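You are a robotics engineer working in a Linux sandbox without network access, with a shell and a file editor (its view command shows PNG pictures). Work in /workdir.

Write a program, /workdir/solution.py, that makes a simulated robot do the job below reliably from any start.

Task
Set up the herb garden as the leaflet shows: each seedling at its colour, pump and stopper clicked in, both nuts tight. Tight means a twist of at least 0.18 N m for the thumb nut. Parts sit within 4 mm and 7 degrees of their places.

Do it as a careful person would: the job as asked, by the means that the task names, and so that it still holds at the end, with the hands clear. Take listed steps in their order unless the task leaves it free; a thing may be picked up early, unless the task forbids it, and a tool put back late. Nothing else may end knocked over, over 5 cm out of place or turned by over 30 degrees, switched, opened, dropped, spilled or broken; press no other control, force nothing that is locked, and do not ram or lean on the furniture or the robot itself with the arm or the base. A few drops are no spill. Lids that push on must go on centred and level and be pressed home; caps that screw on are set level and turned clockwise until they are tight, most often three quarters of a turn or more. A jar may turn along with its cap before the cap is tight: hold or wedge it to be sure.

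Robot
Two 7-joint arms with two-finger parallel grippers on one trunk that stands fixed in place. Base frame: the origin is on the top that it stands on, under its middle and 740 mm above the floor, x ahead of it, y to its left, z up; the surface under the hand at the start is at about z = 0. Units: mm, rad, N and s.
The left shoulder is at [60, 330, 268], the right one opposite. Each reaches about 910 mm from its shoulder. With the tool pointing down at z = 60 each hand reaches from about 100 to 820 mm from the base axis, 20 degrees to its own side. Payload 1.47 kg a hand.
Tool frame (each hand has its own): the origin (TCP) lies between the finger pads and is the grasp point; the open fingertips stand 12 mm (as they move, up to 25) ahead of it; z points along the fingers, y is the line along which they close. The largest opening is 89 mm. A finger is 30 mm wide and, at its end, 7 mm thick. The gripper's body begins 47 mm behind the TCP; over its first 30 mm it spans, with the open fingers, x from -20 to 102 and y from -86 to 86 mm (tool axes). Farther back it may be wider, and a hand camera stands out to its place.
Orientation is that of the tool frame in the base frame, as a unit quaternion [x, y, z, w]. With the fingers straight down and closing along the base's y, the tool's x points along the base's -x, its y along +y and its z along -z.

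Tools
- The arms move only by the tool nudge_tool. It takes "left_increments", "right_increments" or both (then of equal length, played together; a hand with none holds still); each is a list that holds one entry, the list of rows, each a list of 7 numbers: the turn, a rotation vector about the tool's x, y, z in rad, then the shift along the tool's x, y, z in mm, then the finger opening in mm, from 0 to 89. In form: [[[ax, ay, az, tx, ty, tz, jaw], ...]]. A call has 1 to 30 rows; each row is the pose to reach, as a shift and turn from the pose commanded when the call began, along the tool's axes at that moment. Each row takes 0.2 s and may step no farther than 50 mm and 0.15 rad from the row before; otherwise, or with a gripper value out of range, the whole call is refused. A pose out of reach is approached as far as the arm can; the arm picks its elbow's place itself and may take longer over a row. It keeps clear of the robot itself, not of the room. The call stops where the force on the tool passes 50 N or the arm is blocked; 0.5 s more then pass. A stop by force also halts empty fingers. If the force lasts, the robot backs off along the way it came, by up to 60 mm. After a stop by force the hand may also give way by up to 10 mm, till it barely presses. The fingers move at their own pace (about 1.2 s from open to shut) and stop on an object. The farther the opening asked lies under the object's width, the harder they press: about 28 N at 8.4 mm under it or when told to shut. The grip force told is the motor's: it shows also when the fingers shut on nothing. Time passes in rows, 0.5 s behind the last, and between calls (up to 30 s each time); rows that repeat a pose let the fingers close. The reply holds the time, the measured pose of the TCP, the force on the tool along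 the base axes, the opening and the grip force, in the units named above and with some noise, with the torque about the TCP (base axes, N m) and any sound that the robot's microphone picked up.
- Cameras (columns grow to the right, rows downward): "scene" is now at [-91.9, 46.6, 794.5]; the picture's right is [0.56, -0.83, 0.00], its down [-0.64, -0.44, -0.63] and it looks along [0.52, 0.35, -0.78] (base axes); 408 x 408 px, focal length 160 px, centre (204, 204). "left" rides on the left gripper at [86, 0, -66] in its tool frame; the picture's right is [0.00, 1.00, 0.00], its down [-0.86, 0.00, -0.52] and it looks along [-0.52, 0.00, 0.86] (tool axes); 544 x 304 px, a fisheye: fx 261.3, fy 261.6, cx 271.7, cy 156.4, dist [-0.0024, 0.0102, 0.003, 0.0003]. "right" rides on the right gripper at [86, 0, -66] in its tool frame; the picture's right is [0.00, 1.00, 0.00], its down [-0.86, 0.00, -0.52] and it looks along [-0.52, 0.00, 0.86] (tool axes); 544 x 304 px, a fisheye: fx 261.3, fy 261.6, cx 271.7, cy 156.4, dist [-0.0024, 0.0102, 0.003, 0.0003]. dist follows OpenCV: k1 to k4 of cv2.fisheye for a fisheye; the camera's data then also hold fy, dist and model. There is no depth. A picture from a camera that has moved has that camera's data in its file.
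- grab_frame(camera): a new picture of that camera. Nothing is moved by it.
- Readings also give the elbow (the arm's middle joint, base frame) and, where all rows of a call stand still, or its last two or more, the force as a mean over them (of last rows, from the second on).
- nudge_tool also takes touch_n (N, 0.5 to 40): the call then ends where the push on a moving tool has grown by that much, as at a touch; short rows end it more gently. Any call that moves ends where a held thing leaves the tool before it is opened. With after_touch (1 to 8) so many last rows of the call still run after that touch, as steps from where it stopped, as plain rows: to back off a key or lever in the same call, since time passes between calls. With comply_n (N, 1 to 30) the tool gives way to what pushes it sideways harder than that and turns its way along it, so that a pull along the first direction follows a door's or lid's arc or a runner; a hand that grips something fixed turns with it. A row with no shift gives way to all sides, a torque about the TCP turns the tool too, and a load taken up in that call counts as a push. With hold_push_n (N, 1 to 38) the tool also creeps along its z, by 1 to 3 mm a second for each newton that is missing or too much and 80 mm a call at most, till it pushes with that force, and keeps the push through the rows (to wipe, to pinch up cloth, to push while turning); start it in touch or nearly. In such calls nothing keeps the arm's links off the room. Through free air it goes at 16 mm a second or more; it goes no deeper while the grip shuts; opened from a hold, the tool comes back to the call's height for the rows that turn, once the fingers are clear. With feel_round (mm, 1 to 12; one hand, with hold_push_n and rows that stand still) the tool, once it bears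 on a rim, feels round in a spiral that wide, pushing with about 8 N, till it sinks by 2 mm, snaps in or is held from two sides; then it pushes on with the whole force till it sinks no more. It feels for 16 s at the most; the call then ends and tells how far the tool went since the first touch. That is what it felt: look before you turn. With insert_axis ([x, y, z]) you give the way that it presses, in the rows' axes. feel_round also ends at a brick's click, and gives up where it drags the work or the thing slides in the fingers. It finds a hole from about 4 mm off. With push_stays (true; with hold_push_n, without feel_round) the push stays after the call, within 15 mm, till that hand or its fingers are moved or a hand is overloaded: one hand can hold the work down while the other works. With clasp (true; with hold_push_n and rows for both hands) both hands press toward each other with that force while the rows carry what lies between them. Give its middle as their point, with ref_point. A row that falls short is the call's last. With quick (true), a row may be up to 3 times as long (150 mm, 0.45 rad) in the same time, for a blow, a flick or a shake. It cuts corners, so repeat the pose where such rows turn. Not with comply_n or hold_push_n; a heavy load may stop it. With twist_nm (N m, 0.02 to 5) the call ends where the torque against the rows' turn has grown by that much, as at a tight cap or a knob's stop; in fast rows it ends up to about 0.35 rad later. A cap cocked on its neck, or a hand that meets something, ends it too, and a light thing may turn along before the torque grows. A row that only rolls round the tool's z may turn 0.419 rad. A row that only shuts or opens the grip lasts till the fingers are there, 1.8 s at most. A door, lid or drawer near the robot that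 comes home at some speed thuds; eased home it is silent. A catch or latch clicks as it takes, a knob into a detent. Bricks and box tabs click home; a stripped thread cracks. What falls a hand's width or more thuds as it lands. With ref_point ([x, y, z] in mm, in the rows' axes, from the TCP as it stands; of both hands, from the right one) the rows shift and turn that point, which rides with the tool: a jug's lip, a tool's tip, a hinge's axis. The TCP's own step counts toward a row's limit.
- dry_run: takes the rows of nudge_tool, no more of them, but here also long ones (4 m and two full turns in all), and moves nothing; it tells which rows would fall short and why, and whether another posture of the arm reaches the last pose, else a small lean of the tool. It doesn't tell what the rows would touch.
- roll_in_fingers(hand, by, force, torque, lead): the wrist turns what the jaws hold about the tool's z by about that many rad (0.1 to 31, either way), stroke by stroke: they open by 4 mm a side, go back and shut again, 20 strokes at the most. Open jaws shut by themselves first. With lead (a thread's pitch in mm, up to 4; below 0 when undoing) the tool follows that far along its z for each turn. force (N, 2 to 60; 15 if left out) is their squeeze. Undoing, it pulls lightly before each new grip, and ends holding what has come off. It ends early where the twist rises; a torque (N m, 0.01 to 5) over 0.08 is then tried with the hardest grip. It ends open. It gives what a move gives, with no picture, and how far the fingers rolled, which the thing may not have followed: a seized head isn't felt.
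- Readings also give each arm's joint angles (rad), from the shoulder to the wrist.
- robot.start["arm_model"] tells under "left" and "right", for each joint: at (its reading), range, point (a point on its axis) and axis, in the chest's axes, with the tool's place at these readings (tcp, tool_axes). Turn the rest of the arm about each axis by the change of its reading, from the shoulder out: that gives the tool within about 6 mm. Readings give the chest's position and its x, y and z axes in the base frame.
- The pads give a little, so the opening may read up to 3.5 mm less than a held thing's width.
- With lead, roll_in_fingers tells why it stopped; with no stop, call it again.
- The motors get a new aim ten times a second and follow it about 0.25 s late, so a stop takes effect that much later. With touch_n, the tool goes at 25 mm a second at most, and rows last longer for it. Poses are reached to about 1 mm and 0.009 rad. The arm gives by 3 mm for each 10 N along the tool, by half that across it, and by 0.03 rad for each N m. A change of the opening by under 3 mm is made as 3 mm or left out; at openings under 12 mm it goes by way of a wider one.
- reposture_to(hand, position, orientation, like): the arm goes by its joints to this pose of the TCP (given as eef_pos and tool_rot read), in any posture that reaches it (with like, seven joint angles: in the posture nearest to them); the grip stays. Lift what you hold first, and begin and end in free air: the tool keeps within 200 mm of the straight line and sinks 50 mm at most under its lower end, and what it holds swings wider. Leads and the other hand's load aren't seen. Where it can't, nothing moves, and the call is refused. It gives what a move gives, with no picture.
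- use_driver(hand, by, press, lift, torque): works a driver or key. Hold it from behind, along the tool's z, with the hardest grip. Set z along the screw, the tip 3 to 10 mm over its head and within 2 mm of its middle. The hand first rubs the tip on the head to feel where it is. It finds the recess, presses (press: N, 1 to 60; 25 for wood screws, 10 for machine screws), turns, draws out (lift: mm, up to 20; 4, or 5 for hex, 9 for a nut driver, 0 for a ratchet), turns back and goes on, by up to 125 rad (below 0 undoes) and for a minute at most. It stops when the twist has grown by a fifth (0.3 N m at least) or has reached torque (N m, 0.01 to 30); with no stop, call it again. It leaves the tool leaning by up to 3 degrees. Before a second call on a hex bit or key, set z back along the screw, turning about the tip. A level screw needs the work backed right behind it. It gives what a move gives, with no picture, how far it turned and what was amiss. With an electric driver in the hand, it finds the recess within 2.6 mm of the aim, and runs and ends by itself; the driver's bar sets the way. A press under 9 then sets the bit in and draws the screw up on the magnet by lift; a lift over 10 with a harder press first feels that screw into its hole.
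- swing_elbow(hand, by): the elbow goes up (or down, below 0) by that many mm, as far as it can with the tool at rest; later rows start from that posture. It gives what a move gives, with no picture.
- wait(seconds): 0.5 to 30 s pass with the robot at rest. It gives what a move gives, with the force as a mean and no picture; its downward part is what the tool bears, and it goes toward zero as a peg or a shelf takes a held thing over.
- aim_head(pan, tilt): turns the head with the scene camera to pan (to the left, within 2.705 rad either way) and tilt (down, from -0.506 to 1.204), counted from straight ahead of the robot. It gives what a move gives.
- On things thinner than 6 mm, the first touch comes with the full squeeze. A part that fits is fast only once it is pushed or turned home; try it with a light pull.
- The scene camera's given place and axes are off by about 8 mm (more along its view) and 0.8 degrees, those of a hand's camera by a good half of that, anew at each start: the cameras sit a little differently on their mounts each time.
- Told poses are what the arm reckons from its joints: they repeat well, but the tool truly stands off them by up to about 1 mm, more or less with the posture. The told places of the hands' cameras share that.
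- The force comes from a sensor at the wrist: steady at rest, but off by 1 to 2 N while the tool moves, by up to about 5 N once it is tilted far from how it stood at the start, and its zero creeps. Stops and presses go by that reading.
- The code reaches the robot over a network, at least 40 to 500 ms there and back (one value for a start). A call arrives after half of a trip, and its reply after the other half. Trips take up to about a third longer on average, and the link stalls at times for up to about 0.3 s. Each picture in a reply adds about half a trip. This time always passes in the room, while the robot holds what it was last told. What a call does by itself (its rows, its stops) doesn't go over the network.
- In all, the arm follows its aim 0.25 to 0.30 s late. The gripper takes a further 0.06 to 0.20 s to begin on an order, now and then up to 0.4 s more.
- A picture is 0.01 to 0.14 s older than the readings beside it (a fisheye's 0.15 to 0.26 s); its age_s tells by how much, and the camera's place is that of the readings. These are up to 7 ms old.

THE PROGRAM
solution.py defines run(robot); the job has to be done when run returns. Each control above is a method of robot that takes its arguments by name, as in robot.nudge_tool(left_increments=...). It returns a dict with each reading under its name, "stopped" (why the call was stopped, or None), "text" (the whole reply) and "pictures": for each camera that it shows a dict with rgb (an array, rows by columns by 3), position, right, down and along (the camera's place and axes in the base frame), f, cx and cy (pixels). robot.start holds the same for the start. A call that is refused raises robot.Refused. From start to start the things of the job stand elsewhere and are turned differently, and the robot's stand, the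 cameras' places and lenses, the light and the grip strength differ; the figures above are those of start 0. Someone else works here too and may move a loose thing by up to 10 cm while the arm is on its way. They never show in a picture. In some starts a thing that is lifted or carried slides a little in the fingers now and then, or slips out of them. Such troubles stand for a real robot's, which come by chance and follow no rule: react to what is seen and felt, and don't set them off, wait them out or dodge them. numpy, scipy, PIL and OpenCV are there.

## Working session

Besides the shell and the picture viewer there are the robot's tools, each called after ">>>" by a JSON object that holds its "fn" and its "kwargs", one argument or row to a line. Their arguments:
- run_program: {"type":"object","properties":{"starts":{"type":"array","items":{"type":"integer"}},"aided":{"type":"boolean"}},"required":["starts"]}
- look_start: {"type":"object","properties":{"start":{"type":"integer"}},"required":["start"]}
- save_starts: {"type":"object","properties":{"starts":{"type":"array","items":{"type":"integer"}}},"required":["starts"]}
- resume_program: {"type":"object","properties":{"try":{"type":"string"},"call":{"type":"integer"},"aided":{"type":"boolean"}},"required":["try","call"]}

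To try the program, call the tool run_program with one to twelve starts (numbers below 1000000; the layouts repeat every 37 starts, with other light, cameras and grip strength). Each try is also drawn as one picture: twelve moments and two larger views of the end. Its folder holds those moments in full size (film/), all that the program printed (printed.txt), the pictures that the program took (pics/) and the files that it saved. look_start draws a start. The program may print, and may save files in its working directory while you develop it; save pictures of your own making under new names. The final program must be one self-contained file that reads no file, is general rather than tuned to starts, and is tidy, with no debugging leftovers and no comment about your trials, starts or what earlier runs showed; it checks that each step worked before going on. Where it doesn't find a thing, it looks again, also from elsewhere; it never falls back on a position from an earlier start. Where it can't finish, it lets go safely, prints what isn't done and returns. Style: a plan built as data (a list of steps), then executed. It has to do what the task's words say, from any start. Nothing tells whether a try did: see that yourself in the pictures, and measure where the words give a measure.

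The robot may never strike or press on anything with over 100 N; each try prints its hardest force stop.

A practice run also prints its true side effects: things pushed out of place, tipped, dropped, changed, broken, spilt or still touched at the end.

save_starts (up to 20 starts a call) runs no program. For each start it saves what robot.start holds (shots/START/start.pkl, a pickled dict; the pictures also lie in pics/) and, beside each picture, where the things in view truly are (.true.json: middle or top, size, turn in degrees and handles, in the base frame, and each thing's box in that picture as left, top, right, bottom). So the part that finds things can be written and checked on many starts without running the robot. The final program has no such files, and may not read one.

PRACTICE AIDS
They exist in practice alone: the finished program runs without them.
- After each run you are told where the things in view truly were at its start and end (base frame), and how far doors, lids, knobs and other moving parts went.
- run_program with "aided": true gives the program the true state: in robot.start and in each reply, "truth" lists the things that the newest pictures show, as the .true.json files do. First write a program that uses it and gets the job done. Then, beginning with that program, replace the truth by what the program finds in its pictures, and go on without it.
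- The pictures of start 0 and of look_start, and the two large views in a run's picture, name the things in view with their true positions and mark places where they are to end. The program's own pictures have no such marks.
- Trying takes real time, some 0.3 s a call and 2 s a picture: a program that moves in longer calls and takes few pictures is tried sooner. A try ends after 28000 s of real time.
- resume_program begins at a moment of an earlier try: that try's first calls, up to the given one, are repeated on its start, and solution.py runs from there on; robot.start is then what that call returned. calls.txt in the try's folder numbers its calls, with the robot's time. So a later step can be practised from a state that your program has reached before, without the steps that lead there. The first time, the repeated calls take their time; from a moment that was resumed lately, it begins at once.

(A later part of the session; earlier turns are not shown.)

```bash
cd /workdir; cat src/c_vision.py src/d_finding.py
```

```text
# ---------------------------------------------------------------- pictures

def hues(colours):
    """Two coordinates of colour that do not change with brightness."""
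    logs = np.log(np.asarray(colours, np.float32) + 4)
    return np.stack([logs[..., 0] - logs[..., 1], logs[..., 2] - logs[..., 1]], -1)


def features(colours):
    colours = np.asarray(colours, np.float32)
    return np.concatenate([hues(colours), 0.25 * np.log(colours[..., 1:2] + 4)], -1)


class View:
    """A picture with its camera's pose. Colours are scaled so that the table has its nominal tone."""

    def __init__(self, picture, tool=None, opening=None, mount=None, gains=1.0):
        axes = np.array([picture["right"], picture["down"], picture["along"]]).T
        self.told = pose_of(picture["position"], Rotation.from_matrix(axes).as_matrix())
        self.mount = np.zeros(6) if mount is None else mount
        self.focal = np.array([picture["f"], picture.get("fy", picture["f"])])
        self.centre = np.array([picture["cx"], picture["cy"]])
        self.dist = np.array(picture["dist"]) if picture.get("model") == "fisheye" else None
        self.rgb = picture["rgb"].astype(np.float32) * np.float32(gains)
        self.size = np.array(self.rgb.shape[1::-1])
        self.tool = tool
        self.screens = [] if tool is None else [(finger_pieces(opening), tool)]

    @property
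    def pose(self):
        return displaced(self.told, self.mount)

    def project(self, points, pose=None):
        local = carry(inverse(self.pose if pose is None else pose), points)
        if self.dist is None:
            scale = 1 / np.maximum(local[..., 2], 1e-3)
        else:
            radius = np.maximum(np.hypot(local[..., 0], local[..., 1]), 1e-9)
            angle = np.arctan2(radius, local[..., 2])
            scale = angle * np.polyval([*self.dist[::-1], 1], angle * angle) / radius
        return self.centre + self.focal * local[..., :2] * scale[..., None]

    def rays(self, pixels):
        flat = (np.asarray(pixels, float) - self.centre) / self.focal
        radius = np.maximum(norm(flat), 1e-9)
        angle = np.arctan(radius) if self.dist is None else radius
        for _ in range(0 if self.dist is None else 5):
            angle = radius / np.polyval([*self.dist[::-1], 1], angle * angle)
        local = np.concatenate([flat * (np.sin(angle) / radius)[..., None], np.cos(angle)[..., None]], -1)
        return local @ self.pose[:3, :3].T

    def onto(self, pixels, height):
        """Where the rays through pixels meet a level plane."""
        rays, eye = self.rays(pixels), origin(self.pose)
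        return eye + rays * ((height - eye[2]) / np.minimum(rays[..., 2], -1e-3))[..., None]

    def holds(self, pixels, border=3):
        inside = np.all((pixels > border) & (pixels < self.size - 1 - border), -1)
        return inside if self.dist is None else inside & (norm(pixels - self.centre) < 272 - border)

    def indices(self, pixels):
        """The rows and columns nearest to pixels."""
        return tuple(np.moveaxis(np.clip(pixels + 0.5, 0, self.size - 1).astype(int), -1, 0)[::-1])

    def sample(self, pixels, image=None):
        image = self.rgb if image is None else image
        flat = np.float32(pixels).reshape(-1, 2)
        padded = np.zeros((-(-len(flat) // 1024) * 1024 or 1024, 2), np.float32)
        padded[:len(flat)] = flat
        values = cv2.remap(image, padded.reshape(-1, 1024, 2), None, cv2.INTER_LINEAR)
        return values.reshape(len(padded), -1)[:len(flat)].reshape(np.shape(pixels)[:-1] + image.shape[2:])

    def blurred(self):
        return cv2.GaussianBlur(self.rgb, (0, 0), 1.0)

    def tones(self):
        """For each pixel the index of its tone in SHADES, or -1 where it shows nothing of the room."""
        samples = features([shade for shades in SHADES.values() for shade in shades])
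        owners = np.repeat(np.arange(len(SHADES)), [len(shades) for shades in SHADES.values()])
        likeness = features(cv2.GaussianBlur(self.rgb, (0, 0), 0.7)) @ samples.T - 0.5 * np.sum(samples ** 2, 1)
        tones = owners[likeness.argmax(-1)].astype(np.int16)
        tones[~self.holds(np.indices(self.size).T, 0)] = -1
        for pieces, place in self.screens:
            tones[self.silhouette(pieces, place)] = -1
        return tones

    def showing(self, tone):
        return np.isin(self.tones, [list(SHADES).index(look) for look in LOOKS.get(tone, [tone])])

    def silhouette(self, pieces, pose):
        mask = np.zeros(self.rgb.shape[:2], np.uint8)
        for piece in pieces:
            points = carry(pose, np.linspace(piece.starts, piece.ends, 5).reshape(-1, 3))
            points = points[carry(inverse(self.pose), points)[:, 2] > 10]
            if len(points):
                cv2.fillConvexPoly(mask, cv2.convexHull(np.int32(self.project(points) + 0.5)), 1)
        return mask > 0

    def bareness(self, pieces, pose):
        """For each pixel that a model would fill: whether it shows the bare table instead."""
        filled = self.silhouette([piece for piece in pieces if piece.drawn and piece.tone != "mirror"], pose)
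        return self.showing("wood")[filled & (self.tones >= 0)]


def first_hits(pieces, eye, rays):
    """For each line eye + t * ray: the least t at which it meets the model, and the piece met."""
    nearest, which = np.full(len(rays), np.inf), np.full(len(rays), -1)
    holes = []
    for index, piece in reversed(list(enumerate(pieces))):
        enter, leave = piece.crossing(eye, rays)
        if piece.hollow:
            holes.append((enter, leave))
            continue
        for hole_enter, hole_leave in holes:
            enter = np.where((hole_enter <= enter + 1e-6) & (enter < hole_leave), hole_leave, enter)
        met = (enter < leave - 1e-6) & (leave > 0) & (enter < nearest)
        nearest[met], which[met], holes = enter[met], index, []
    return nearest, which


@functools.cache
def contrast(inside, outside):
    """How an edge between two tones shows: colour weights, then a mark for each tone that can only be its inside.

    The weights answer to the inside tone but hardly to shadows on the outside one. A mirror or a crease has none.
    """
    if "mirror" in (inside, outside) or inside == outside:
        return np.zeros(len(SHADES) + 4)
    own = [tone in LOOKS.get(inside, [inside]) and tone not in LOOKS.get(outside, [outside]) for tone in SHADES]
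    inside, outside = np.array(TONES[inside], float), np.array(TONES[outside], float)
    hue = inside - unit(outside) * (inside @ unit(outside))
    return np.r_[unit(hue if norm(hue) > 20 else hue + 0.15 * (inside - outside)), own, 0]


@dataclass
class Edges:
    """Points on a model's visible outlines (model frame), their directions and contrasts."""
    points: np.ndarray
    runs: np.ndarray
    contrasts: np.ndarray

    def seen(self, view, poses):
        """The points' pixels and the outlines' outward normals in the picture, for one pose or a list of them."""
        turns, shifts = np.swapaxes(poses[..., :3, :3], -1, -2), poses[..., None, :3, 3]
        pixels = view.project(self.points @ turns + shifts)
        run = unit(view.project((self.points + self.runs * 0.5) @ turns + shifts) - pixels)
        return pixels, np.stack([-run[..., 1], run[..., 0]], -1)

    def steps(self, view, pixels, normals, inside, outside):
        """The steps in colour across pixels (rows of one for each point) and how strongly they speak for the edges."""
        step, weights = inside - outside, self.contrasts[:, :3]
        drop = np.where(weights.any(1), np.sum(step * weights, -1), 0.6 * norm(step) - 3)
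        beyond = view.tones[view.indices(pixels + 2.5 * normals)]
        within = self.contrasts[:, 3:][np.arange(len(weights)), beyond]
        return drop, drop * (1 - 0.9 * within) / (0.6 * np.sqrt((inside + outside).mean(-1) / 2 + 20))


def visible_edges(pieces, pose, view, others=(), spacing=2.5):
    """The outlines of a model that a view shows against another tone. others holds (pieces, pose) of things around."""
    eye = carry(inverse(pose), origin(view.pose))
    found = []
    for index, piece in enumerate(pieces):
        if piece.drawn:
            step = max(norm(piece.corners.mean(0) - eye) / view.focal[0] * spacing, np.ptp(piece.corners, axis=0).max() / 70)
            points, runs = piece.outline(eye, step)
            found.append((points, runs, np.full(len(points), index)))
    points, runs, owner = (np.concatenate(column) for column in zip(*found))
    keep = view.holds(view.project(carry(pose, points)), 5)
    points, runs, owner = points[keep], runs[keep], owner[keep]
    rays = points - eye
    outward = unit(np.cross(rays, runs)) * norm(rays)[:, None] / view.focal[0]
    names = np.array([piece.tone for piece in pieces] + ["wood"], object)
    depth, outside = first_hits(pieces, eye, rays + outward * 1.2)
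    inside = first_hits(pieces, eye, rays - outward * 0.5)[1]
    keep, behind = (depth > 0.97) & (inside >= 0) & (names[inside] == names[owner]), names[outside]
    for other, place in [*view.screens, *others]:
        if other is not pieces:
            local = inverse(place) @ pose
            for side in (-2, 2):
                reach, met = first_hits(other, carry(local, eye), (rays + outward * side) @ local[:3, :3].T)
                keep &= reach > 0.985
            nearer = reach < depth
            depth[nearer], behind[nearer] = reach[nearer], [other[index].tone for index in met[nearer]]
    keep &= np.array([tone is not None and (tone != names[k] or pieces[k].crisp) for tone, k in zip(behind, owner)], bool)
    contrasts = [contrast(own, tone) for own, tone in zip(names[owner[keep]], behind[keep])]
    return Edges(points[keep], runs[keep], np.reshape(contrasts, (-1, len(SHADES) + 4)))


def trust_in(strength):
    return 1 - 1 / (1 + np.maximum(strength, 0) ** 2)


def find_edges(view, edges, pose, span):
    """Searches across each predicted edge: the pixel found, its normal and how much to trust it."""
    pixels, normals = edges.seen(view, pose)
    steps = np.arange(-span - 1.5, span + 1.6, 0.5)
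    sideways = np.stack([normals[:, 1], -normals[:, 0]], -1)
    line = pixels + steps[:, None, None] * normals
    colours = sum(view.sample(line + sideways * k) for k in (-1, 0, 1)) / 3
    colours = ndimage.gaussian_filter1d(colours, 1.0, axis=0, mode="nearest")
    drop, strength = edges.steps(view, line[2:-2], normals, colours[:-4], colours[4:])
    before, middle, after, steps = drop[:-2], drop[1:-1], drop[2:], steps[3:-3]
    peaks = np.where((middle >= before) & (middle > after), strength[1:-1], 0)
    best = np.argmax(peaks * np.exp(-0.5 * (steps[:, None] / span) ** 2), 0), np.arange(len(pixels))
    a, b, c = before[best], middle[best], after[best]
    offset = steps[best[0]] + np.clip(0.25 * (a - c) / np.minimum(a - 2 * b + c, -1e-6), -0.25, 0.25)
    return pixels + offset[:, None] * normals, normals, trust_in(peaks[best])


def sweep(pieces, pose, views, reach, others=(), about=None):
    """The pose with the strongest edges among many that lie within reach along and about the axes of about."""
    about = pose if about is None else about
    steps = (2 * (np.arange(1500)[:, None] * np.sqrt([2, 3, 5, 7, 11, 13]) + 0.5) % 2 - 1) * reach
    outlines = [(view, visible_edges(pieces, pose, view, others, 5.0)) for view in views]
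    for _ in range(2):
        moves = np.tile(np.eye(4), (len(steps), 1, 1))
        moves[:, :3, 3], moves[:, :3, :3] = steps[:, :3], Rotation.from_rotvec(steps[:, 3:]).as_matrix()
        poses, scores = about @ moves @ inverse(about) @ pose, np.zeros(len(steps))
        for view, edges in outlines:
            if len(edges.points):
                pixels, normals = edges.seen(view, poses)
                sides = (view.sample(pixels + normals * k, view.blurred) for k in (-1.5, 1.5))
                scores += trust_in(0.6 * edges.steps(view, pixels, normals, *sides)[1]).sum(1)
        order = np.argsort(-scores)
        steps = (steps[order[:6], None] + 0.15 * steps[:100]).reshape(-1, 6)
    return poses[order[0]]


@dataclass
class Fit:
    pose: np.ndarray
    quality: float
    count: int
    spread: np.ndarray


def fit_model(pieces, pose, views, freedom, spans=(6, 4, 2.5, 2), others=(), about=None, calibrate=None):
    """Moves a model till its outlines lie on the pictures' edges, searching the spans in pixels in turn.

    freedom is how far it may be off along and about the axes of the frame about (0: not at all).
    With calibrate, likewise for the camera, the views' common mount is corrected too.
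    """
    prior = np.concatenate([freedom, np.zeros(6) if calibrate is None else calibrate])
    free = np.flatnonzero(prior)
    state = np.concatenate([np.zeros(6), views[0].mount])
    about = pose if about is None else about
    offset = inverse(about) @ pose
    for span in spans:
        pose = displaced(about, state) @ offset
        matches = []
        for view in views:
            edges = visible_edges(pieces, pose, view, others)
            if len(edges.points):
                matches.append((view, edges.points, *find_edges(view, edges, pose, span)))
        if sum(len(match[1]) for match in matches) < 8:
            return Fit(pose, 0.0, 0, np.array(freedom, float))
        trust = np.concatenate([match[4] for match in matches])

        def misses(values):
            moved = displaced(about, values) @ offset
            return np.concatenate([
                np.sum((view.project(carry(moved, points), None if calibrate is None else displaced(view.told, values[6:]))
                        - found) * normals, 1) for view, points, found, normals, _ in matches])

        miss = misses(state)
        slopes = np.stack([(misses(state + np.eye(12)[k] * prior[k] * 0.01) - miss) * 100 for k in free], 1)
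        step = np.zeros(len(free))
        for width in np.geomspace(span, max(span / 4, 0.6), 6):
            weight = trust / (1 + ((miss + slopes @ step) / width) ** 2) ** 2
            information = slopes.T @ (slopes * weight[:, None]) + np.eye(len(free))
            step = -np.linalg.solve(information, slopes.T @ (weight * miss) + state[free] / prior[free])
        state[free] += step * prior[free]
        miss = miss + slopes @ step
        if calibrate is not None:
            views[0].mount[:] = state[6:]
    spread = np.zeros(12)
    spread[free] = np.sqrt(np.diag(np.linalg.inv(information))) * prior[free]
    return Fit(displaced(about, state) @ offset, float(np.mean(trust * np.exp(-0.5 * miss ** 2))), len(miss), spread[:6])
# ---------------------------------------------------------------- finding things

BY_THE_WALL = {"leaflet": 225, "carton": 100}


def white_balance(picture, before=None):
    """Gains that give the wooden table its nominal tone.

    The table is the warmest large area of a picture, or the area that the gains before would suit.
    """
    colours = cv2.blur(picture["rgb"].astype(np.float32), (3, 3)).reshape(-1, 3)
    colours = colours[colours[:, 1] > 25]
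    warmth = np.log((colours[:, 0] + 1) / (colours[:, 2] + 1))
    mode = np.percentile(warmth, 92) if before is None else np.log(before[2] / before[0] * WOOD[0] / WOOD[2])
    for _ in range(4):
        wood = np.abs(warmth - mode) < 0.15
        if wood.sum() < 3000:
            return np.ones(3) if before is None else before
        mode = np.median(warmth[wood])
    return WOOD / np.median(colours[wood], 0)


def level_grid(frame, xs, ys, cell):
    xs, ys = np.meshgrid(np.arange(*xs, cell), np.arange(*ys, cell), indexing="ij")
    return carry(frame, np.stack([xs, ys, np.zeros(xs.shape)], -1))


def find_wall(views):
    """The frame of the table's far edge, where the wall stands: x points into the wall."""
    grid = level_grid(np.eye(4), (-900, 1400), (-1400, 1400), 10.0)
    wooden = np.zeros(grid.shape[:2], bool)
    for view in views:
        pixels = view.project(grid)
        colours = view.sample(pixels, cv2.blur(view.rgb, (3, 3)))
        alike = (norm(hues(colours) - hues(WOOD)) < 0.11) & (colours[..., 1] > 40)
        wooden |= ndimage.binary_opening(alike & view.holds(pixels), iterations=2)
    patches, _ = ndimage.label(ndimage.binary_dilation(wooden, iterations=12))
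    points = grid[wooden & (patches == np.argmax(np.bincount(patches[wooden])))][::3]
    yaws = np.arange(-70, 70, 0.5) * DEG
    near, far = np.percentile(points[:, :2] @ [np.cos(yaws), np.sin(yaws)], [0.3, 99.7], axis=0)
    best = np.argmin(far - near)
    return spin(z=yaws[best]) @ shift(x=far[best])


class Chart:
    """What several views together say about a level grid of places."""

    def __init__(self, views, frame, xs, ys, cell):
        self.views, self.frame, self.cell = views, frame, cell
        self.grid = level_grid(frame, xs, ys, cell)
        self.claimed = [np.zeros(view.tones.shape, bool) for view in views]
        self.layer, self.evidence = functools.cache(self.layer), functools.cache(self.evidence)

    def claim(self, kind, pose):
        """Takes the pixels that a known thing explains out of the evidence."""
        for view, claimed in zip(self.views, self.claimed):
            covered = cv2.dilate(np.uint8(view.silhouette(kind.hull, pose)), np.ones((7, 7))) > 0
            for tone in {piece.tone for piece in kind.model if piece.tone}:
                claimed |= covered & view.showing(tone)
        self.evidence.cache_clear()

    def layer(self, height):
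        """For each view: the pixels of the places at a height and the weights of their votes."""
        points, layer = self.grid + height * UP, []
        for view in self.views:
            pixels = view.project(points)
            where = view.indices(pixels)
            nearness = np.minimum(450 / norm(points - origin(view.pose)), 2) ** 3
            layer.append((where, np.float32(nearness * view.holds(pixels, 1) * (view.tones[where] >= 0))))
        return layer

    def evidence(self, tone, height):
        """From 1 where the views agree on a tone at a height to -1 where they see the table."""
        votes, total = 0, 0.05
        for view, claimed, (pixels, weight) in zip(self.views, self.claimed, self.layer(height)):
            alike = cv2.dilate(np.uint8(view.showing(tone) & ~claimed), cv2.getStructuringElement(cv2.MORPH_ELLIPSE, (5, 5)))
            vote = np.where(alike, np.float32(1), -np.float32(view.showing("wood")))[pixels]
            votes, total = votes + weight * vote, total + weight * (0.25 + 0.75 * np.abs(vote))
        return votes / total

    def bare_spots(self):
        """Places on a coarse grid, as rows of x, y and the radius of bare table round them."""
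        votes = sum(weight * (view.showing("wood")[pixels] - 0.6) for view, (pixels, weight) in zip(self.views, self.layer(0)))
        radius = ndimage.distance_transform_edt(np.pad(ndimage.binary_closing(votes > 0.02), 1))[1:-1, 1:-1] * self.cell
        return np.dstack([self.grid[..., :2], radius])[::8, ::8].reshape(-1, 3)

    def stencil(self, corners, size, margin=0.0):
        stencil = np.zeros((size, size), np.uint8)
        outline = cv2.convexHull(np.int32((corners[:, 1::-1] / self.cell + size // 2) * 16))
        cv2.fillConvexPoly(stencil, outline, 255, shift=4)
        if margin:
            cv2.polylines(stencil, [outline], True, 255, round(2 * margin / self.cell), shift=4)
        return stencil.astype(np.float32)

    def scores(self, pieces):
        """How well the pieces would explain the views with their origin at each place."""
        def mean(evidence, stencil):
            return cv2.filter2D(evidence, -1, stencil / stencil.sum(), borderType=cv2.BORDER_CONSTANT)

        corners = np.vstack([piece.corners for piece in pieces])
        size = 2 * int((norm(corners[:, :2]).max() + 30) / self.cell) + 1
        marks = []
        for piece in pieces:
            low, high = piece.corners[:, 2].min(), piece.corners[:, 2].max()
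            if piece.tone not in (None, "shade", "soil", "mirror") and high - low < 55:
                stencil = self.stencil(piece.corners, size)
                marks.append((min(np.count_nonzero(stencil) * self.cell ** 2, 1200) ** 0.5,
                              self.evidence(piece.tone, 6 * round(max((low + high) / 2, high - 12) / 6)), stencil))
        inside = sum(weight * np.log(np.maximum(mean(evidence, stencil), 0) + 0.01) for weight, evidence, stencil in marks)
        rim = self.stencil(corners, size, 26) - self.stencil(corners, size, 12)
        return np.exp(inside / sum(mark[0] for mark in marks)) * ((1 - mean(marks[0][1], rim)) / 2) ** 3

    def peaks(self, kind, rest, yaws=None):
        """Likely poses of a kind of part that lies in the attitude rest, each with its score."""
        if yaws is None:
            yaws = headings(kind, rest, min(12 / kind.reach, 0.4))
        scores = np.array([self.scores([piece.placed(spin(z=yaw) @ rest) for piece in kind.model]) for yaw in yaws])
        best, turns = scores.max(0), heading(self.frame) + yaws[scores.argmax(0)]
        tops = (best == ndimage.maximum_filter(best, int(max(kind.reach, 30) / self.cell))) & (best > 0.04)
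        return [(score, standing(point, yaw) @ rest) for score, point, yaw in zip(best[tops], self.grid[tops], turns[tops])]


def headings(kind, pose, step):
    """Turns about the vertical that give all the different looks of a part in a pose."""
    sides = kind.sides if lean(pose) < 0.5 else 1
    return np.arange(0, 2 * np.pi / sides, step) if sides else np.zeros(1)


def measure(thing, views, slack, others=(), calibrate=None, turned=False):
    """Fits a resting thing to the views, starting up to slack mm off and, if turned, at any heading."""
    kind, middle = thing.kind, thing.middle
    rise, tilt = (slack, 0.25) if thing.askew else kind.play if thing.base is None and lean(thing.pose) < 0.5 else (0, 0)
    yaws = headings(kind, thing.pose, np.pi / 6 if kind.reach < 40 else np.pi)
    twist = min(slack / kind.reach, 0.3) if kind.sides or len(yaws) > 1 else 0
    freedom, about = np.array([slack, slack, rise, tilt, tilt, twist]), standing(middle)
    pixels = max(views[0].focal[0] * slack / min(norm(middle - origin(view.pose)) for view in views), 3)
    fits = []
    for yaw in yaws if turned else [0]:
        start = standing(middle, yaw) @ shift(*-middle) @ thing.pose
        starts = [(start, [*np.geomspace(pixels, 2, 2 + int(2 * np.log(pixels))), 2])]
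        if calibrate is None and len(views) < 4:
            starts.append((sweep(kind.model, start, views, freedom * (1, 1, *[thing.askew] * 3, 1), others, about), (3, 2, 2)))
        fits += [fit_model(kind.model, pose, views, freedom, spans, others, standing(carry(pose, (0, 0, kind.height / 2))), calibrate)
                 for pose, spans in starts]
    for fit in fits:
        bare = np.concatenate([view.bareness(kind.model, fit.pose) for view in views])
        fit.quality *= np.clip((0.85 - bare.sum() / max(len(bare), 1)) / 0.3, 0, 1)
    return max(fits, key=lambda fit: fit.quality)


def search(chart, things, barred, trust):
    """Gives poses to the things that have none, as far as the chart shows them, and returns their scores.

    Nothing is looked for in the barred solids; trust weighs the places that are left.
    """
    taken, scores = list(barred), {}

    def claim(thing):
        chart.claim(thing.kind, thing.pose)
        taken.extend(piece.placed(shift(z=-thing.pose[2, 3]) @ thing.pose) for piece in thing.kind.hull)

    def possible(guess):
        if guess.name in BY_THE_WALL:
            return abs(carry(inverse(chart.frame), origin(guess.pose))[0] + BY_THE_WALL[guess.name]) < 70
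        return all(solid.distance(guess.middle * (1, 1, 0) + UP) > 8 for solid in taken)

    @functools.cache
    def fitted(guess):
        return measure(guess, chart.views, 25 if guess.name in BY_THE_WALL else 12 if guess.kind.reach > 40 else 6)

    for thing in things:
        if thing.pose is not None:
            claim(thing)
    for name, kind in KINDS.items():
        missing = [thing for thing in things if thing.name == name and thing.pose is None]
        if not missing:
            continue
        yaws = np.arange(-12, 13, 2) * DEG if name in BY_THE_WALL else None
        guesses = {Thing(name, pose): score for rest in [shift(z=kind.support), *map(kind.fallen, kind.tilts)]
                   for score, pose in chart.peaks(kind, rest, yaws) if score > 0.08 or name in BY_THE_WALL}
        hopes = {guess: score * trust(guess.middle) for guess, score in guesses.items()}
        for thing in missing:
            rivals = list(itertools.islice(filter(possible, sorted(hopes, key=hopes.get, reverse=True)), 3))
            if rivals:
                best = max((guess for guess in rivals if hopes[guess] > 0.4 * hopes[rivals[0]]),
                           key=lambda guess: hopes[guess] * (fitted(guess).quality + 0.1))
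                thing.pose, scores[thing] = fitted(best).pose, guesses[best]
                claim(thing)
    return scores
```

```bash
cd /workdir; cat src/e_arms.py src/f_rig.py
```

```text
# ---------------------------------------------------------------- arms and free room

def clearance(balls, solids, enough=40.0):
    """For each set of balls (sets x balls x 4): its least distance from the solids."""
    least = np.full(len(balls), enough)
    reach = balls[..., 3:] + enough
    lows, highs = balls[..., :3] - reach, balls[..., :3] + reach
    low, high = lows.min((0, 1)), highs.max((0, 1))
    for solid in solids:
        bottom, top = solid.corners.min(0), solid.corners.max(0)
        if np.all(bottom < high) and np.all(top > low):
            sets, members = np.nonzero(np.all((lows < top) & (highs > bottom), -1))
            near = balls[sets, members]
            np.minimum.at(least, sets, solid.distance(near[:, :3]) - near[:, 3])
    return least


def balls_at(poses, balls):
    points = balls[:, :3] @ poses[:, :3, :3].transpose(0, 2, 1) + poses[:, None, :3, 3]
    return np.concatenate([points, np.broadcast_to(balls[:, 3:], points.shape[:2] + (1,))], -1)


def ball_solids(balls):
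    return [cone(radius, (z - radius, z + radius), at=(x, y)) for x, y, z, radius in balls]


class Arm:
    """The kinematics of one arm, from the robot's own description of it."""

    def __init__(self, start, side):
        model = start["arm_model"][side]
        chest = pose_of(start["chest position"], Rotation.from_matrix(np.transpose(start["chest axes"])).as_matrix())
        self.axes, self.points = unit(np.array(model["axis"]) @ chest[:3, :3].T), carry(chest, model["point"])
        self.low, self.high = np.transpose(model["range"])
        upright = self.frames(-np.array([model["at"]]))[0]
        self.axes = np.einsum("jab,jb->ja", upright[:, :3, :3], self.axes)
        self.points = np.einsum("jab,jb->ja", upright[:, :3, :3], self.points) + upright[:, :3, 3]
        self.tool = upright[6] @ chest @ pose_of(model["tcp"], Rotation.from_matrix(np.transpose(model["tool_axes"])).as_matrix())
        self.base, self.sense = self.points[0] * (1, 1, 0), np.sign(self.axes[0, 2])

    def frames(self, joints):
        """How each link has moved, for a list of postures."""
        frames, moved = [], np.eye(4)
        for axis, point, angles in zip(self.axes, self.points, joints.T):
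            link = np.tile(np.eye(4), (len(joints), 1, 1))
            link[:, :3, :3] = Rotation.from_rotvec(angles[:, None] * axis).as_matrix()
            link[:, :3, 3] = point - link[:, :3, :3] @ point
            moved = moved @ link
            frames.append(moved)
        return np.stack(frames, 1)

    def poses(self, joints):
        return self.frames(joints)[:, 6] @ self.tool

    def pivots(self, frames):
        return np.einsum("njab,jb->nja", frames[..., :3, :3], self.points) + frames[..., :3, 3]

    def balls(self, joints):
        """The shape of the upper arm and forearm in each posture."""
        pivots = self.pivots(self.frames(joints))
        shares = np.array([0.0, 0.25, 0.5, 0.75, 1.0])[:, None]
        centres = [pivots[:, None, a] * (1 - shares) + pivots[:, None, b] * shares for a, b in ((1, 3), (3, 5))]
        radii = np.broadcast_to(np.array([85.0, 85, 70, 70, 75, 75, 65, 58, 58, 65])[:, None], (len(joints), 10, 1))
        return np.concatenate([np.concatenate(centres, 1), radii], -1)

    def links(self, joints):
        """The same shape in one posture, as solids."""
        return ball_solids(self.balls(joints[None])[0])

    def bearing(self, points):
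        return np.arctan2(points[..., 1] - self.base[1], points[..., 0] - self.base[0])

    def postures(self, poses, near=None, margin=0.12):
        """Joint angles for tool poses and whether they are within reach.

        The upper arm is left untwisted, or twisted as in the posture near.
        """
        poses, free = np.asarray(poses), [0, 1, 3, 4, 5, 6]
        joints = np.tile([0, 0, 0, 2.0, 0, 1.2, 0] if near is None else near, (len(poses), 1))
        if near is None:
            bearing = self.bearing(poses[:, :3, 3] - 240 * poses[:, :3, 2])
            joints[:, 0] = self.sense * bearing
            joints[:, 6] = self.sense * (bearing - np.arctan2(poses[:, 1, 1], poses[:, 0, 1]) - np.pi / 2)
        missed = np.arange(len(poses))
        for _ in range(25):
            frames = self.frames(joints[missed])
            now, wanted = frames[:, 6] @ self.tool, poses[missed]
            turn = Rotation.from_matrix(wanted[:, :3, :3] @ now[:, :3, :3].transpose(0, 2, 1)).as_rotvec()
            miss = np.hstack([(wanted - now)[:, :3, 3] / 300, turn])
            axes = np.einsum("njab,jb->nja", frames[..., :3, :3], self.axes)
            slopes = np.concatenate([np.cross(axes, now[:, None, :3, 3] - self.pivots(frames)) / 300, axes], 2)[:, free]
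            step = np.linalg.solve(slopes @ slopes.transpose(0, 2, 1) + 1e-4 * np.eye(6), slopes @ miss[..., None])[..., 0]
            joints[np.ix_(missed, free)] += step / np.maximum(1, 2 * np.abs(step).max(1))[:, None]
            missed = missed[norm(miss) > 1e-3]
            if not len(missed):
                break
        if near is None:
            joints[:, 6] = wrap(joints[:, 6])
        reached = np.all((joints > self.low + margin) & (joints < self.high - margin), 1)
        reached[missed] = False
        return joints, reached

    def column(self, swivel=None):
        """The arm's foot and shoulder as solids; with its first joint's angle, the shoulder's bulge too."""
        solids = [cone(70, (0, 22), at=self.base[:2]), cone(58, (0, 170), at=self.base[:2]),
                  cone(74, (170, 345), at=self.base[:2])]
        if swivel is None:
            return solids
        return solids + [cone(82, (230, 440), at=carry(standing(self.base, self.sense * swivel), (-15, self.sense * 65, 0))[:2])]


HEAD_POLE = [cone(52, (0, 62)), block((-34, 40), around(56), (0, 900), pose=spin(y=-0.26))]
TABLE_TOP = block(around(6000), around(6000), (-100, -3))
# ---------------------------------------------------------------- the robot

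CALL_LIMIT = 1500
ROW_STEP, ROW_TURN, SWING = 48.0, 0.14, 1.0
CLUTTER, PRESS_LIMIT = 70.0, 45.0
CRUISE_HEIGHTS = (0, 110, 160, 210, 260, 310, 360, 410, 460, 510, 560)


class Trouble(Exception):
    """Something did not go as planned; the step may be tried again."""


class NoWay(Trouble):
    """A hand cannot get to where it was sent."""


class GiveUp(Exception):
    """Going on would be of no use."""


class Link:
    """The robot's controls and its latest readings."""

    def __init__(self, robot):
        self.robot, self.readings, self.calls, self.clicked = robot, dict(robot.start), 0, False

    def call(self, control, **arguments):
        self.calls += 1
        if self.calls > CALL_LIMIT:
            raise GiveUp("too many attempts were needed")
        try:
            reply = getattr(self.robot, control)(**arguments)
        except self.robot.Refused as refusal:
            raise NoWay(f"{control} was refused: {refusal}") from refusal
        self.readings.update(reply)
        self.clicked |= any(sound in reply.get("heard", "") for sound in ("snap", "click"))
        return reply


class Hand:
    """One arm with its gripper and camera."""

    def __init__(self, link, side):
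        self.link, self.side, self.arm = link, side, Arm(link.readings, side)
        self.opening, self.mount = 89.0, np.zeros(6)
        self.gains = white_balance(link.readings["pictures"][side])
        self.load, self.load_pose, self.setbacks = None, None, []

    def reading(self, name):
        return np.array(self.link.readings[f"{self.side}_{name}"], float)

    @property
    def pose(self):
        return pose_of(self.reading("eef_pos"), Rotation.from_quat(self.reading("tool_rot")).as_matrix())

    @property
    def joints(self):
        return self.reading("joint angles")

    @property
    def width(self):
        return float(self.reading("gripper_width"))

    @property
    def force(self):
        return self.reading("contact_force")

    def view(self, picture):
        self.gains = white_balance(picture, self.gains)
        view = View(picture, self.pose, self.width, self.mount, self.gains)
        if self.load:
            view.screens.append((self.load.kind.model, self.pose @ self.load_pose))
        return view

    def look(self):
        return self.view(self.link.call("grab_frame", camera=self.side)["pictures"][self.side])

    def nudge(self, poses, **options):
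        start = self.pose
        rows = [[*turn_between(start, pose), *carry(inverse(start), origin(pose)), self.opening] for pose in poses]
        return self.link.call("nudge_tool", **{f"{self.side}_increments": [np.round(rows, 5).tolist()]}, **options)

    def follow(self, path, step=ROW_STEP, **options):
        """Moves along a list of poses and comes to rest. Tells whether a touch stopped it first."""
        done = 0
        while done < len(path):
            poses = [self.pose]
            while done < len(path) and len(poses) < 20:
                poses += line_of(poses[-1], path[done], step, ROW_TURN)
                done += 1
            reply = self.nudge(poses[1:] + [poses[-1]] * 2 * (done == len(path)), **options)
            if reply["stopped"]:
                if "as much as was asked" in reply["stopped"]:
                    return True
                raise Trouble(reply["stopped"])
            if f"{self.side} hand out of reach" in reply["text"] and norm(origin(self.pose) - origin(poses[-1])) > 3:
                raise NoWay(f"the {self.side} hand fell short of {origin(poses[-1]).round()}")
        return False

    def move(self, pose, step=ROW_STEP, **options):
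        return self.follow(line_of(self.pose, pose, step, ROW_TURN), step, **options)

    def descend(self, pose):
        """Goes down to a pose, ready to stop at anything in the way."""
        if self.move(pose, step=5, touch_n=6) and self.pose[2, 3] > pose[2, 3] + 2:
            self.setbacks.append(pose)
            raise Trouble(f"the {self.side} hand met something at {origin(self.pose).round()}")

    def settle(self, pose):
        """Makes good what the arm fell short of a pose."""
        for _ in range(2):
            if norm(origin(self.pose) - origin(pose)) > 0.4 or norm(turn_between(self.pose, pose)) > 0.004:
                self.move(pose, step=5, touch_n=6)

    def lower(self, pose, start):
        """Lowers the load, slowly from a height above a tool pose on, till it bears. Returns how far above the pose that is."""
        if self.pose[2, 3] < pose[2, 3] + start - 2 or not self.move(raised(pose, start), step=5, touch_n=5):
            self.settle(raised(pose, min(start, self.pose[2, 3] - pose[2, 3])))
            self.move(raised(pose, -6), step=1.5, touch_n=4)
        note("lowered", self, pose)
        return self.pose[2, 3] - pose[2, 3]

    def feel(self, force, radius):
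        """Feels round for the opening under the load. Tells whether the load sank or is held from two sides."""
        down = (self.pose[:3, :3].T @ -UP).tolist()
        reply = self.nudge([self.pose] * 2, hold_push_n=force, feel_round=radius, insert_axis=down)
        note("felt", self, self.pose, extra(reply))
        return bool(reply["stopped"])

    def press(self, floor):
        """Presses down harder and harder, till a click or the height floor, and takes the strain off again."""
        aim = origin(self.pose)
        for _ in range(16):
            if self.link.clicked or self.force[2] > PRESS_LIMIT or self.pose[2, 3] < floor:
                break
            step = np.r_[0.15 * self.force[:2], -np.clip((PRESS_LIMIT + 2 - self.force[2]) / 2, 1, 3.5)]
            stopped = self.nudge([shift(*step) @ self.pose] * 3)["stopped"]
            aim = origin(self.pose) if stopped else aim + step
            note("press", self, raised(self.pose, floor + 7 - self.pose[2, 3]), self.link.clicked)
        self.move(shift(*origin(self.pose) - aim) @ self.pose, step=4)
        note("eased", self)

    def screw(self, torque):
        """Turns what stands between the fingers clockwise till it resists with a torque. Returns how far, or None."""
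        rolled = 0.0
        for _ in range(5):
            reply = self.link.call("roll_in_fingers", hand=self.side, by=15, force=20, torque=torque, lead=1.0)
            note("rolled", self, self.pose, extra(reply))
            rolled += reply.get("fingers rolled", 0.0)
            if "rose to the torque" in (reply["stopped"] or ""):
                return rolled
        return None

    def rise(self, height):
        """Goes straight up, slowly at first, as far as the arm reaches."""
        start = self.pose
        with contextlib.suppress(NoWay):
            self.follow([raised(start, part) for part in (2, 5, 9, 15, 25, 40, 60) if part < height] + [raised(start, height)], 25)

    @contextlib.contextmanager
    def dipping(self):
        """Whatever happens meanwhile, the hand comes back up to its present height."""
        height = self.pose[2, 3]
        try:
            yield
        finally:
            if self.pose[2, 3] < height - 2:
                self.rise(height - self.pose[2, 3])

    def grip(self, opening):
        self.opening = float(np.clip(opening, 0, 89))
        self.nudge([self.pose])

    def holds(self, kind):
        return self.reading("grip_force") > 5 and max(kind.width - 4, self.opening + 0.8, 3) < self.width < kind.width + 3

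    def solids(self, joints):
        """The room that this arm takes in a posture."""
        gripper = balls_at(self.arm.poses(joints[None]), rod((20, 0, -60), (0, 0, -200), 95, 3))[0]
        return self.arm.column(joints[0]) + self.arm.links(joints) + ball_solids(gripper)

    def load_balls(self):
        return balls_at(self.load_pose[None], part_balls(self.load.kind))[0] if self.load else None

    @staticmethod
    def shape(opening, load):
        return gripper_balls(round(opening)) if load is None else np.vstack([gripper_balls(round(opening)), load])

    def room(self, joints, things, body, opening, load=None):
        """For each posture, the distances that the arm keeps from the things and from the robot's body."""
        balls = balls_at(self.arm.poses(joints), self.shape(opening, load))
        links = self.arm.balls(joints)[:, 3:]
        return (np.minimum(clearance(balls, things), clearance(links, things) + 12),
                np.minimum(clearance(balls, body + self.arm.column()), clearance(links, body) + 12))

    def ladder(self, pose, near, things, body, opening, load):
        """Poses straight above a pose and their postures, as far up as the hand can go."""
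        poses = np.array([raised(pose, height) for height in np.arange(0, max(580 - pose[2, 3], 1), 23.0)])
        joints, reached = self.arm.postures(poses, near, margin=0.03)
        room = np.minimum(*self.room(joints, things, body, opening, load))
        fine = reached & (room > min(room[0], 3) - 1)
        count = 1 + np.argmin(np.append(fine[1:], False))
        return poses[:count], joints[:count]

    def route(self, goal, things, body, start=None):
        """The shortest clear way to a pose: poses straight up, postures across and poses straight down."""
        arm, opening = self.arm, self.width
        start = self.joints if start is None else start
        load = self.load_balls()
        rise, rise_joints = self.ladder(self.pose, start, things, body, opening, load)
        fall, fall_joints = self.ladder(goal, arm.postures([goal])[0][0], things, body, opening, load)
        ways = {}
        for height in CRUISE_HEIGHTS:
            up, down = (min(np.searchsorted(poses[:, 2, 3], height), len(poses) - 1) for poses in (rise, fall))
            first, last = rise_joints[up], fall_joints[down]
            for radius in (0, 400, 300, 220, 160):
                stations = [first, last]
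                if radius:
                    middle, reached = arm.postures([tool_down(arm.base + (radius, 0, height), np.pi)])
                    if not reached[0]:
                        continue
                    stations[1:1] = [np.r_[end[0] + end[2], middle[0, 1:6], end[6]] for end in (first, last)]
                joints = np.vstack([between(a, b, 0.06) for a, b in zip([first] + stations, stations)])
                run = np.cumsum(norm(np.diff(arm.poses(joints)[:, :3, 3], axis=0, prepend=[origin(rise[up])])))
                ways[run[-1] + 23 * (up + down) + (80 if radius else 0)] = up, down, stations, joints, run
        best, widest = None, -12.0
        for _, (up, down, stations, joints, run) in sorted(ways.items()):
            from_things, from_body = self.room(joints, things, body, opening, load)
            room = np.minimum(from_things, from_body + 4)
            wanted = np.minimum(22, np.minimum(max(room[0], 0) + run / 4, max(room[-1], 0) + (run[-1] - run) / 4))
            lowest = balls_at(arm.poses(joints), self.shape(opening, load))[..., 2].min()
            spare = min(np.min(room - wanted), (lowest - CLUTTER) / 10)
            if spare > widest:
                best, widest = (rise[up], stations, fall[down]), spare
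            if spare >= -0.5:
                break
        if best is None:
            raise NoWay(f"the {self.side} hand has no clear way to {origin(goal).round()}")
        return best

    def back_out(self, things, body):
        """Moves level to where there is more room, as from under the other arm's shoulder."""
        load = self.load_balls()
        top = self.ladder(self.pose, self.joints, things, body, self.width, load)[0][-1]
        ways = np.array([[shift(*carry(spin(z=k * np.pi / 6), (run, 0, 0))) @ top for run in range(0, 91, 15)] for k in range(12)])
        joints, reached = self.arm.postures(ways.reshape(-1, 4, 4), self.joints, margin=0.03)
        room = np.where(reached, np.minimum(*self.room(joints, things, body, self.width, load)), -99).reshape(12, -1)
        best = np.argmax(np.where(room.min(1) > min(room[0, 0], 5) - 1, room.sum(1), -np.inf))
        if room[best, -1] > room[0, 0] + 5:
            self.follow([top, ways[best, -1]], 25)

    def go(self, goal, things, body):
        try:
            top, stations, above = self.route(goal, things, body)
        except NoWay:
            self.back_out(things, body)
            top, stations, above = self.route(goal, things, body)
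        if top[2, 3] > self.pose[2, 3] + 1:
            self.move(top)
        for first, last in zip(stations, stations[1:]):
            weights = np.array([1, 1, 1, 1, 1, 1, 0.3])
            for posture in np.linspace(first, last, int(np.ceil(np.abs((last - first) * weights).max() / SWING)) + 1)[1:]:
                self.reposture(above if np.allclose(posture, stations[-1]) else self.arm.poses(posture[None])[0], posture)
        self.move(goal)

    def reposture(self, pose, posture):
        reply = self.link.call("reposture_to", hand=self.side, position=origin(pose).tolist(),
                               orientation=Rotation.from_matrix(pose[:3, :3]).as_quat().tolist(), like=posture.tolist())
        if reply["stopped"]:
            raise Trouble(reply["stopped"])


def between(first, last, step):
    return np.linspace(first, last, int(np.abs(last - first).max() / step) + 2)[1:]
```

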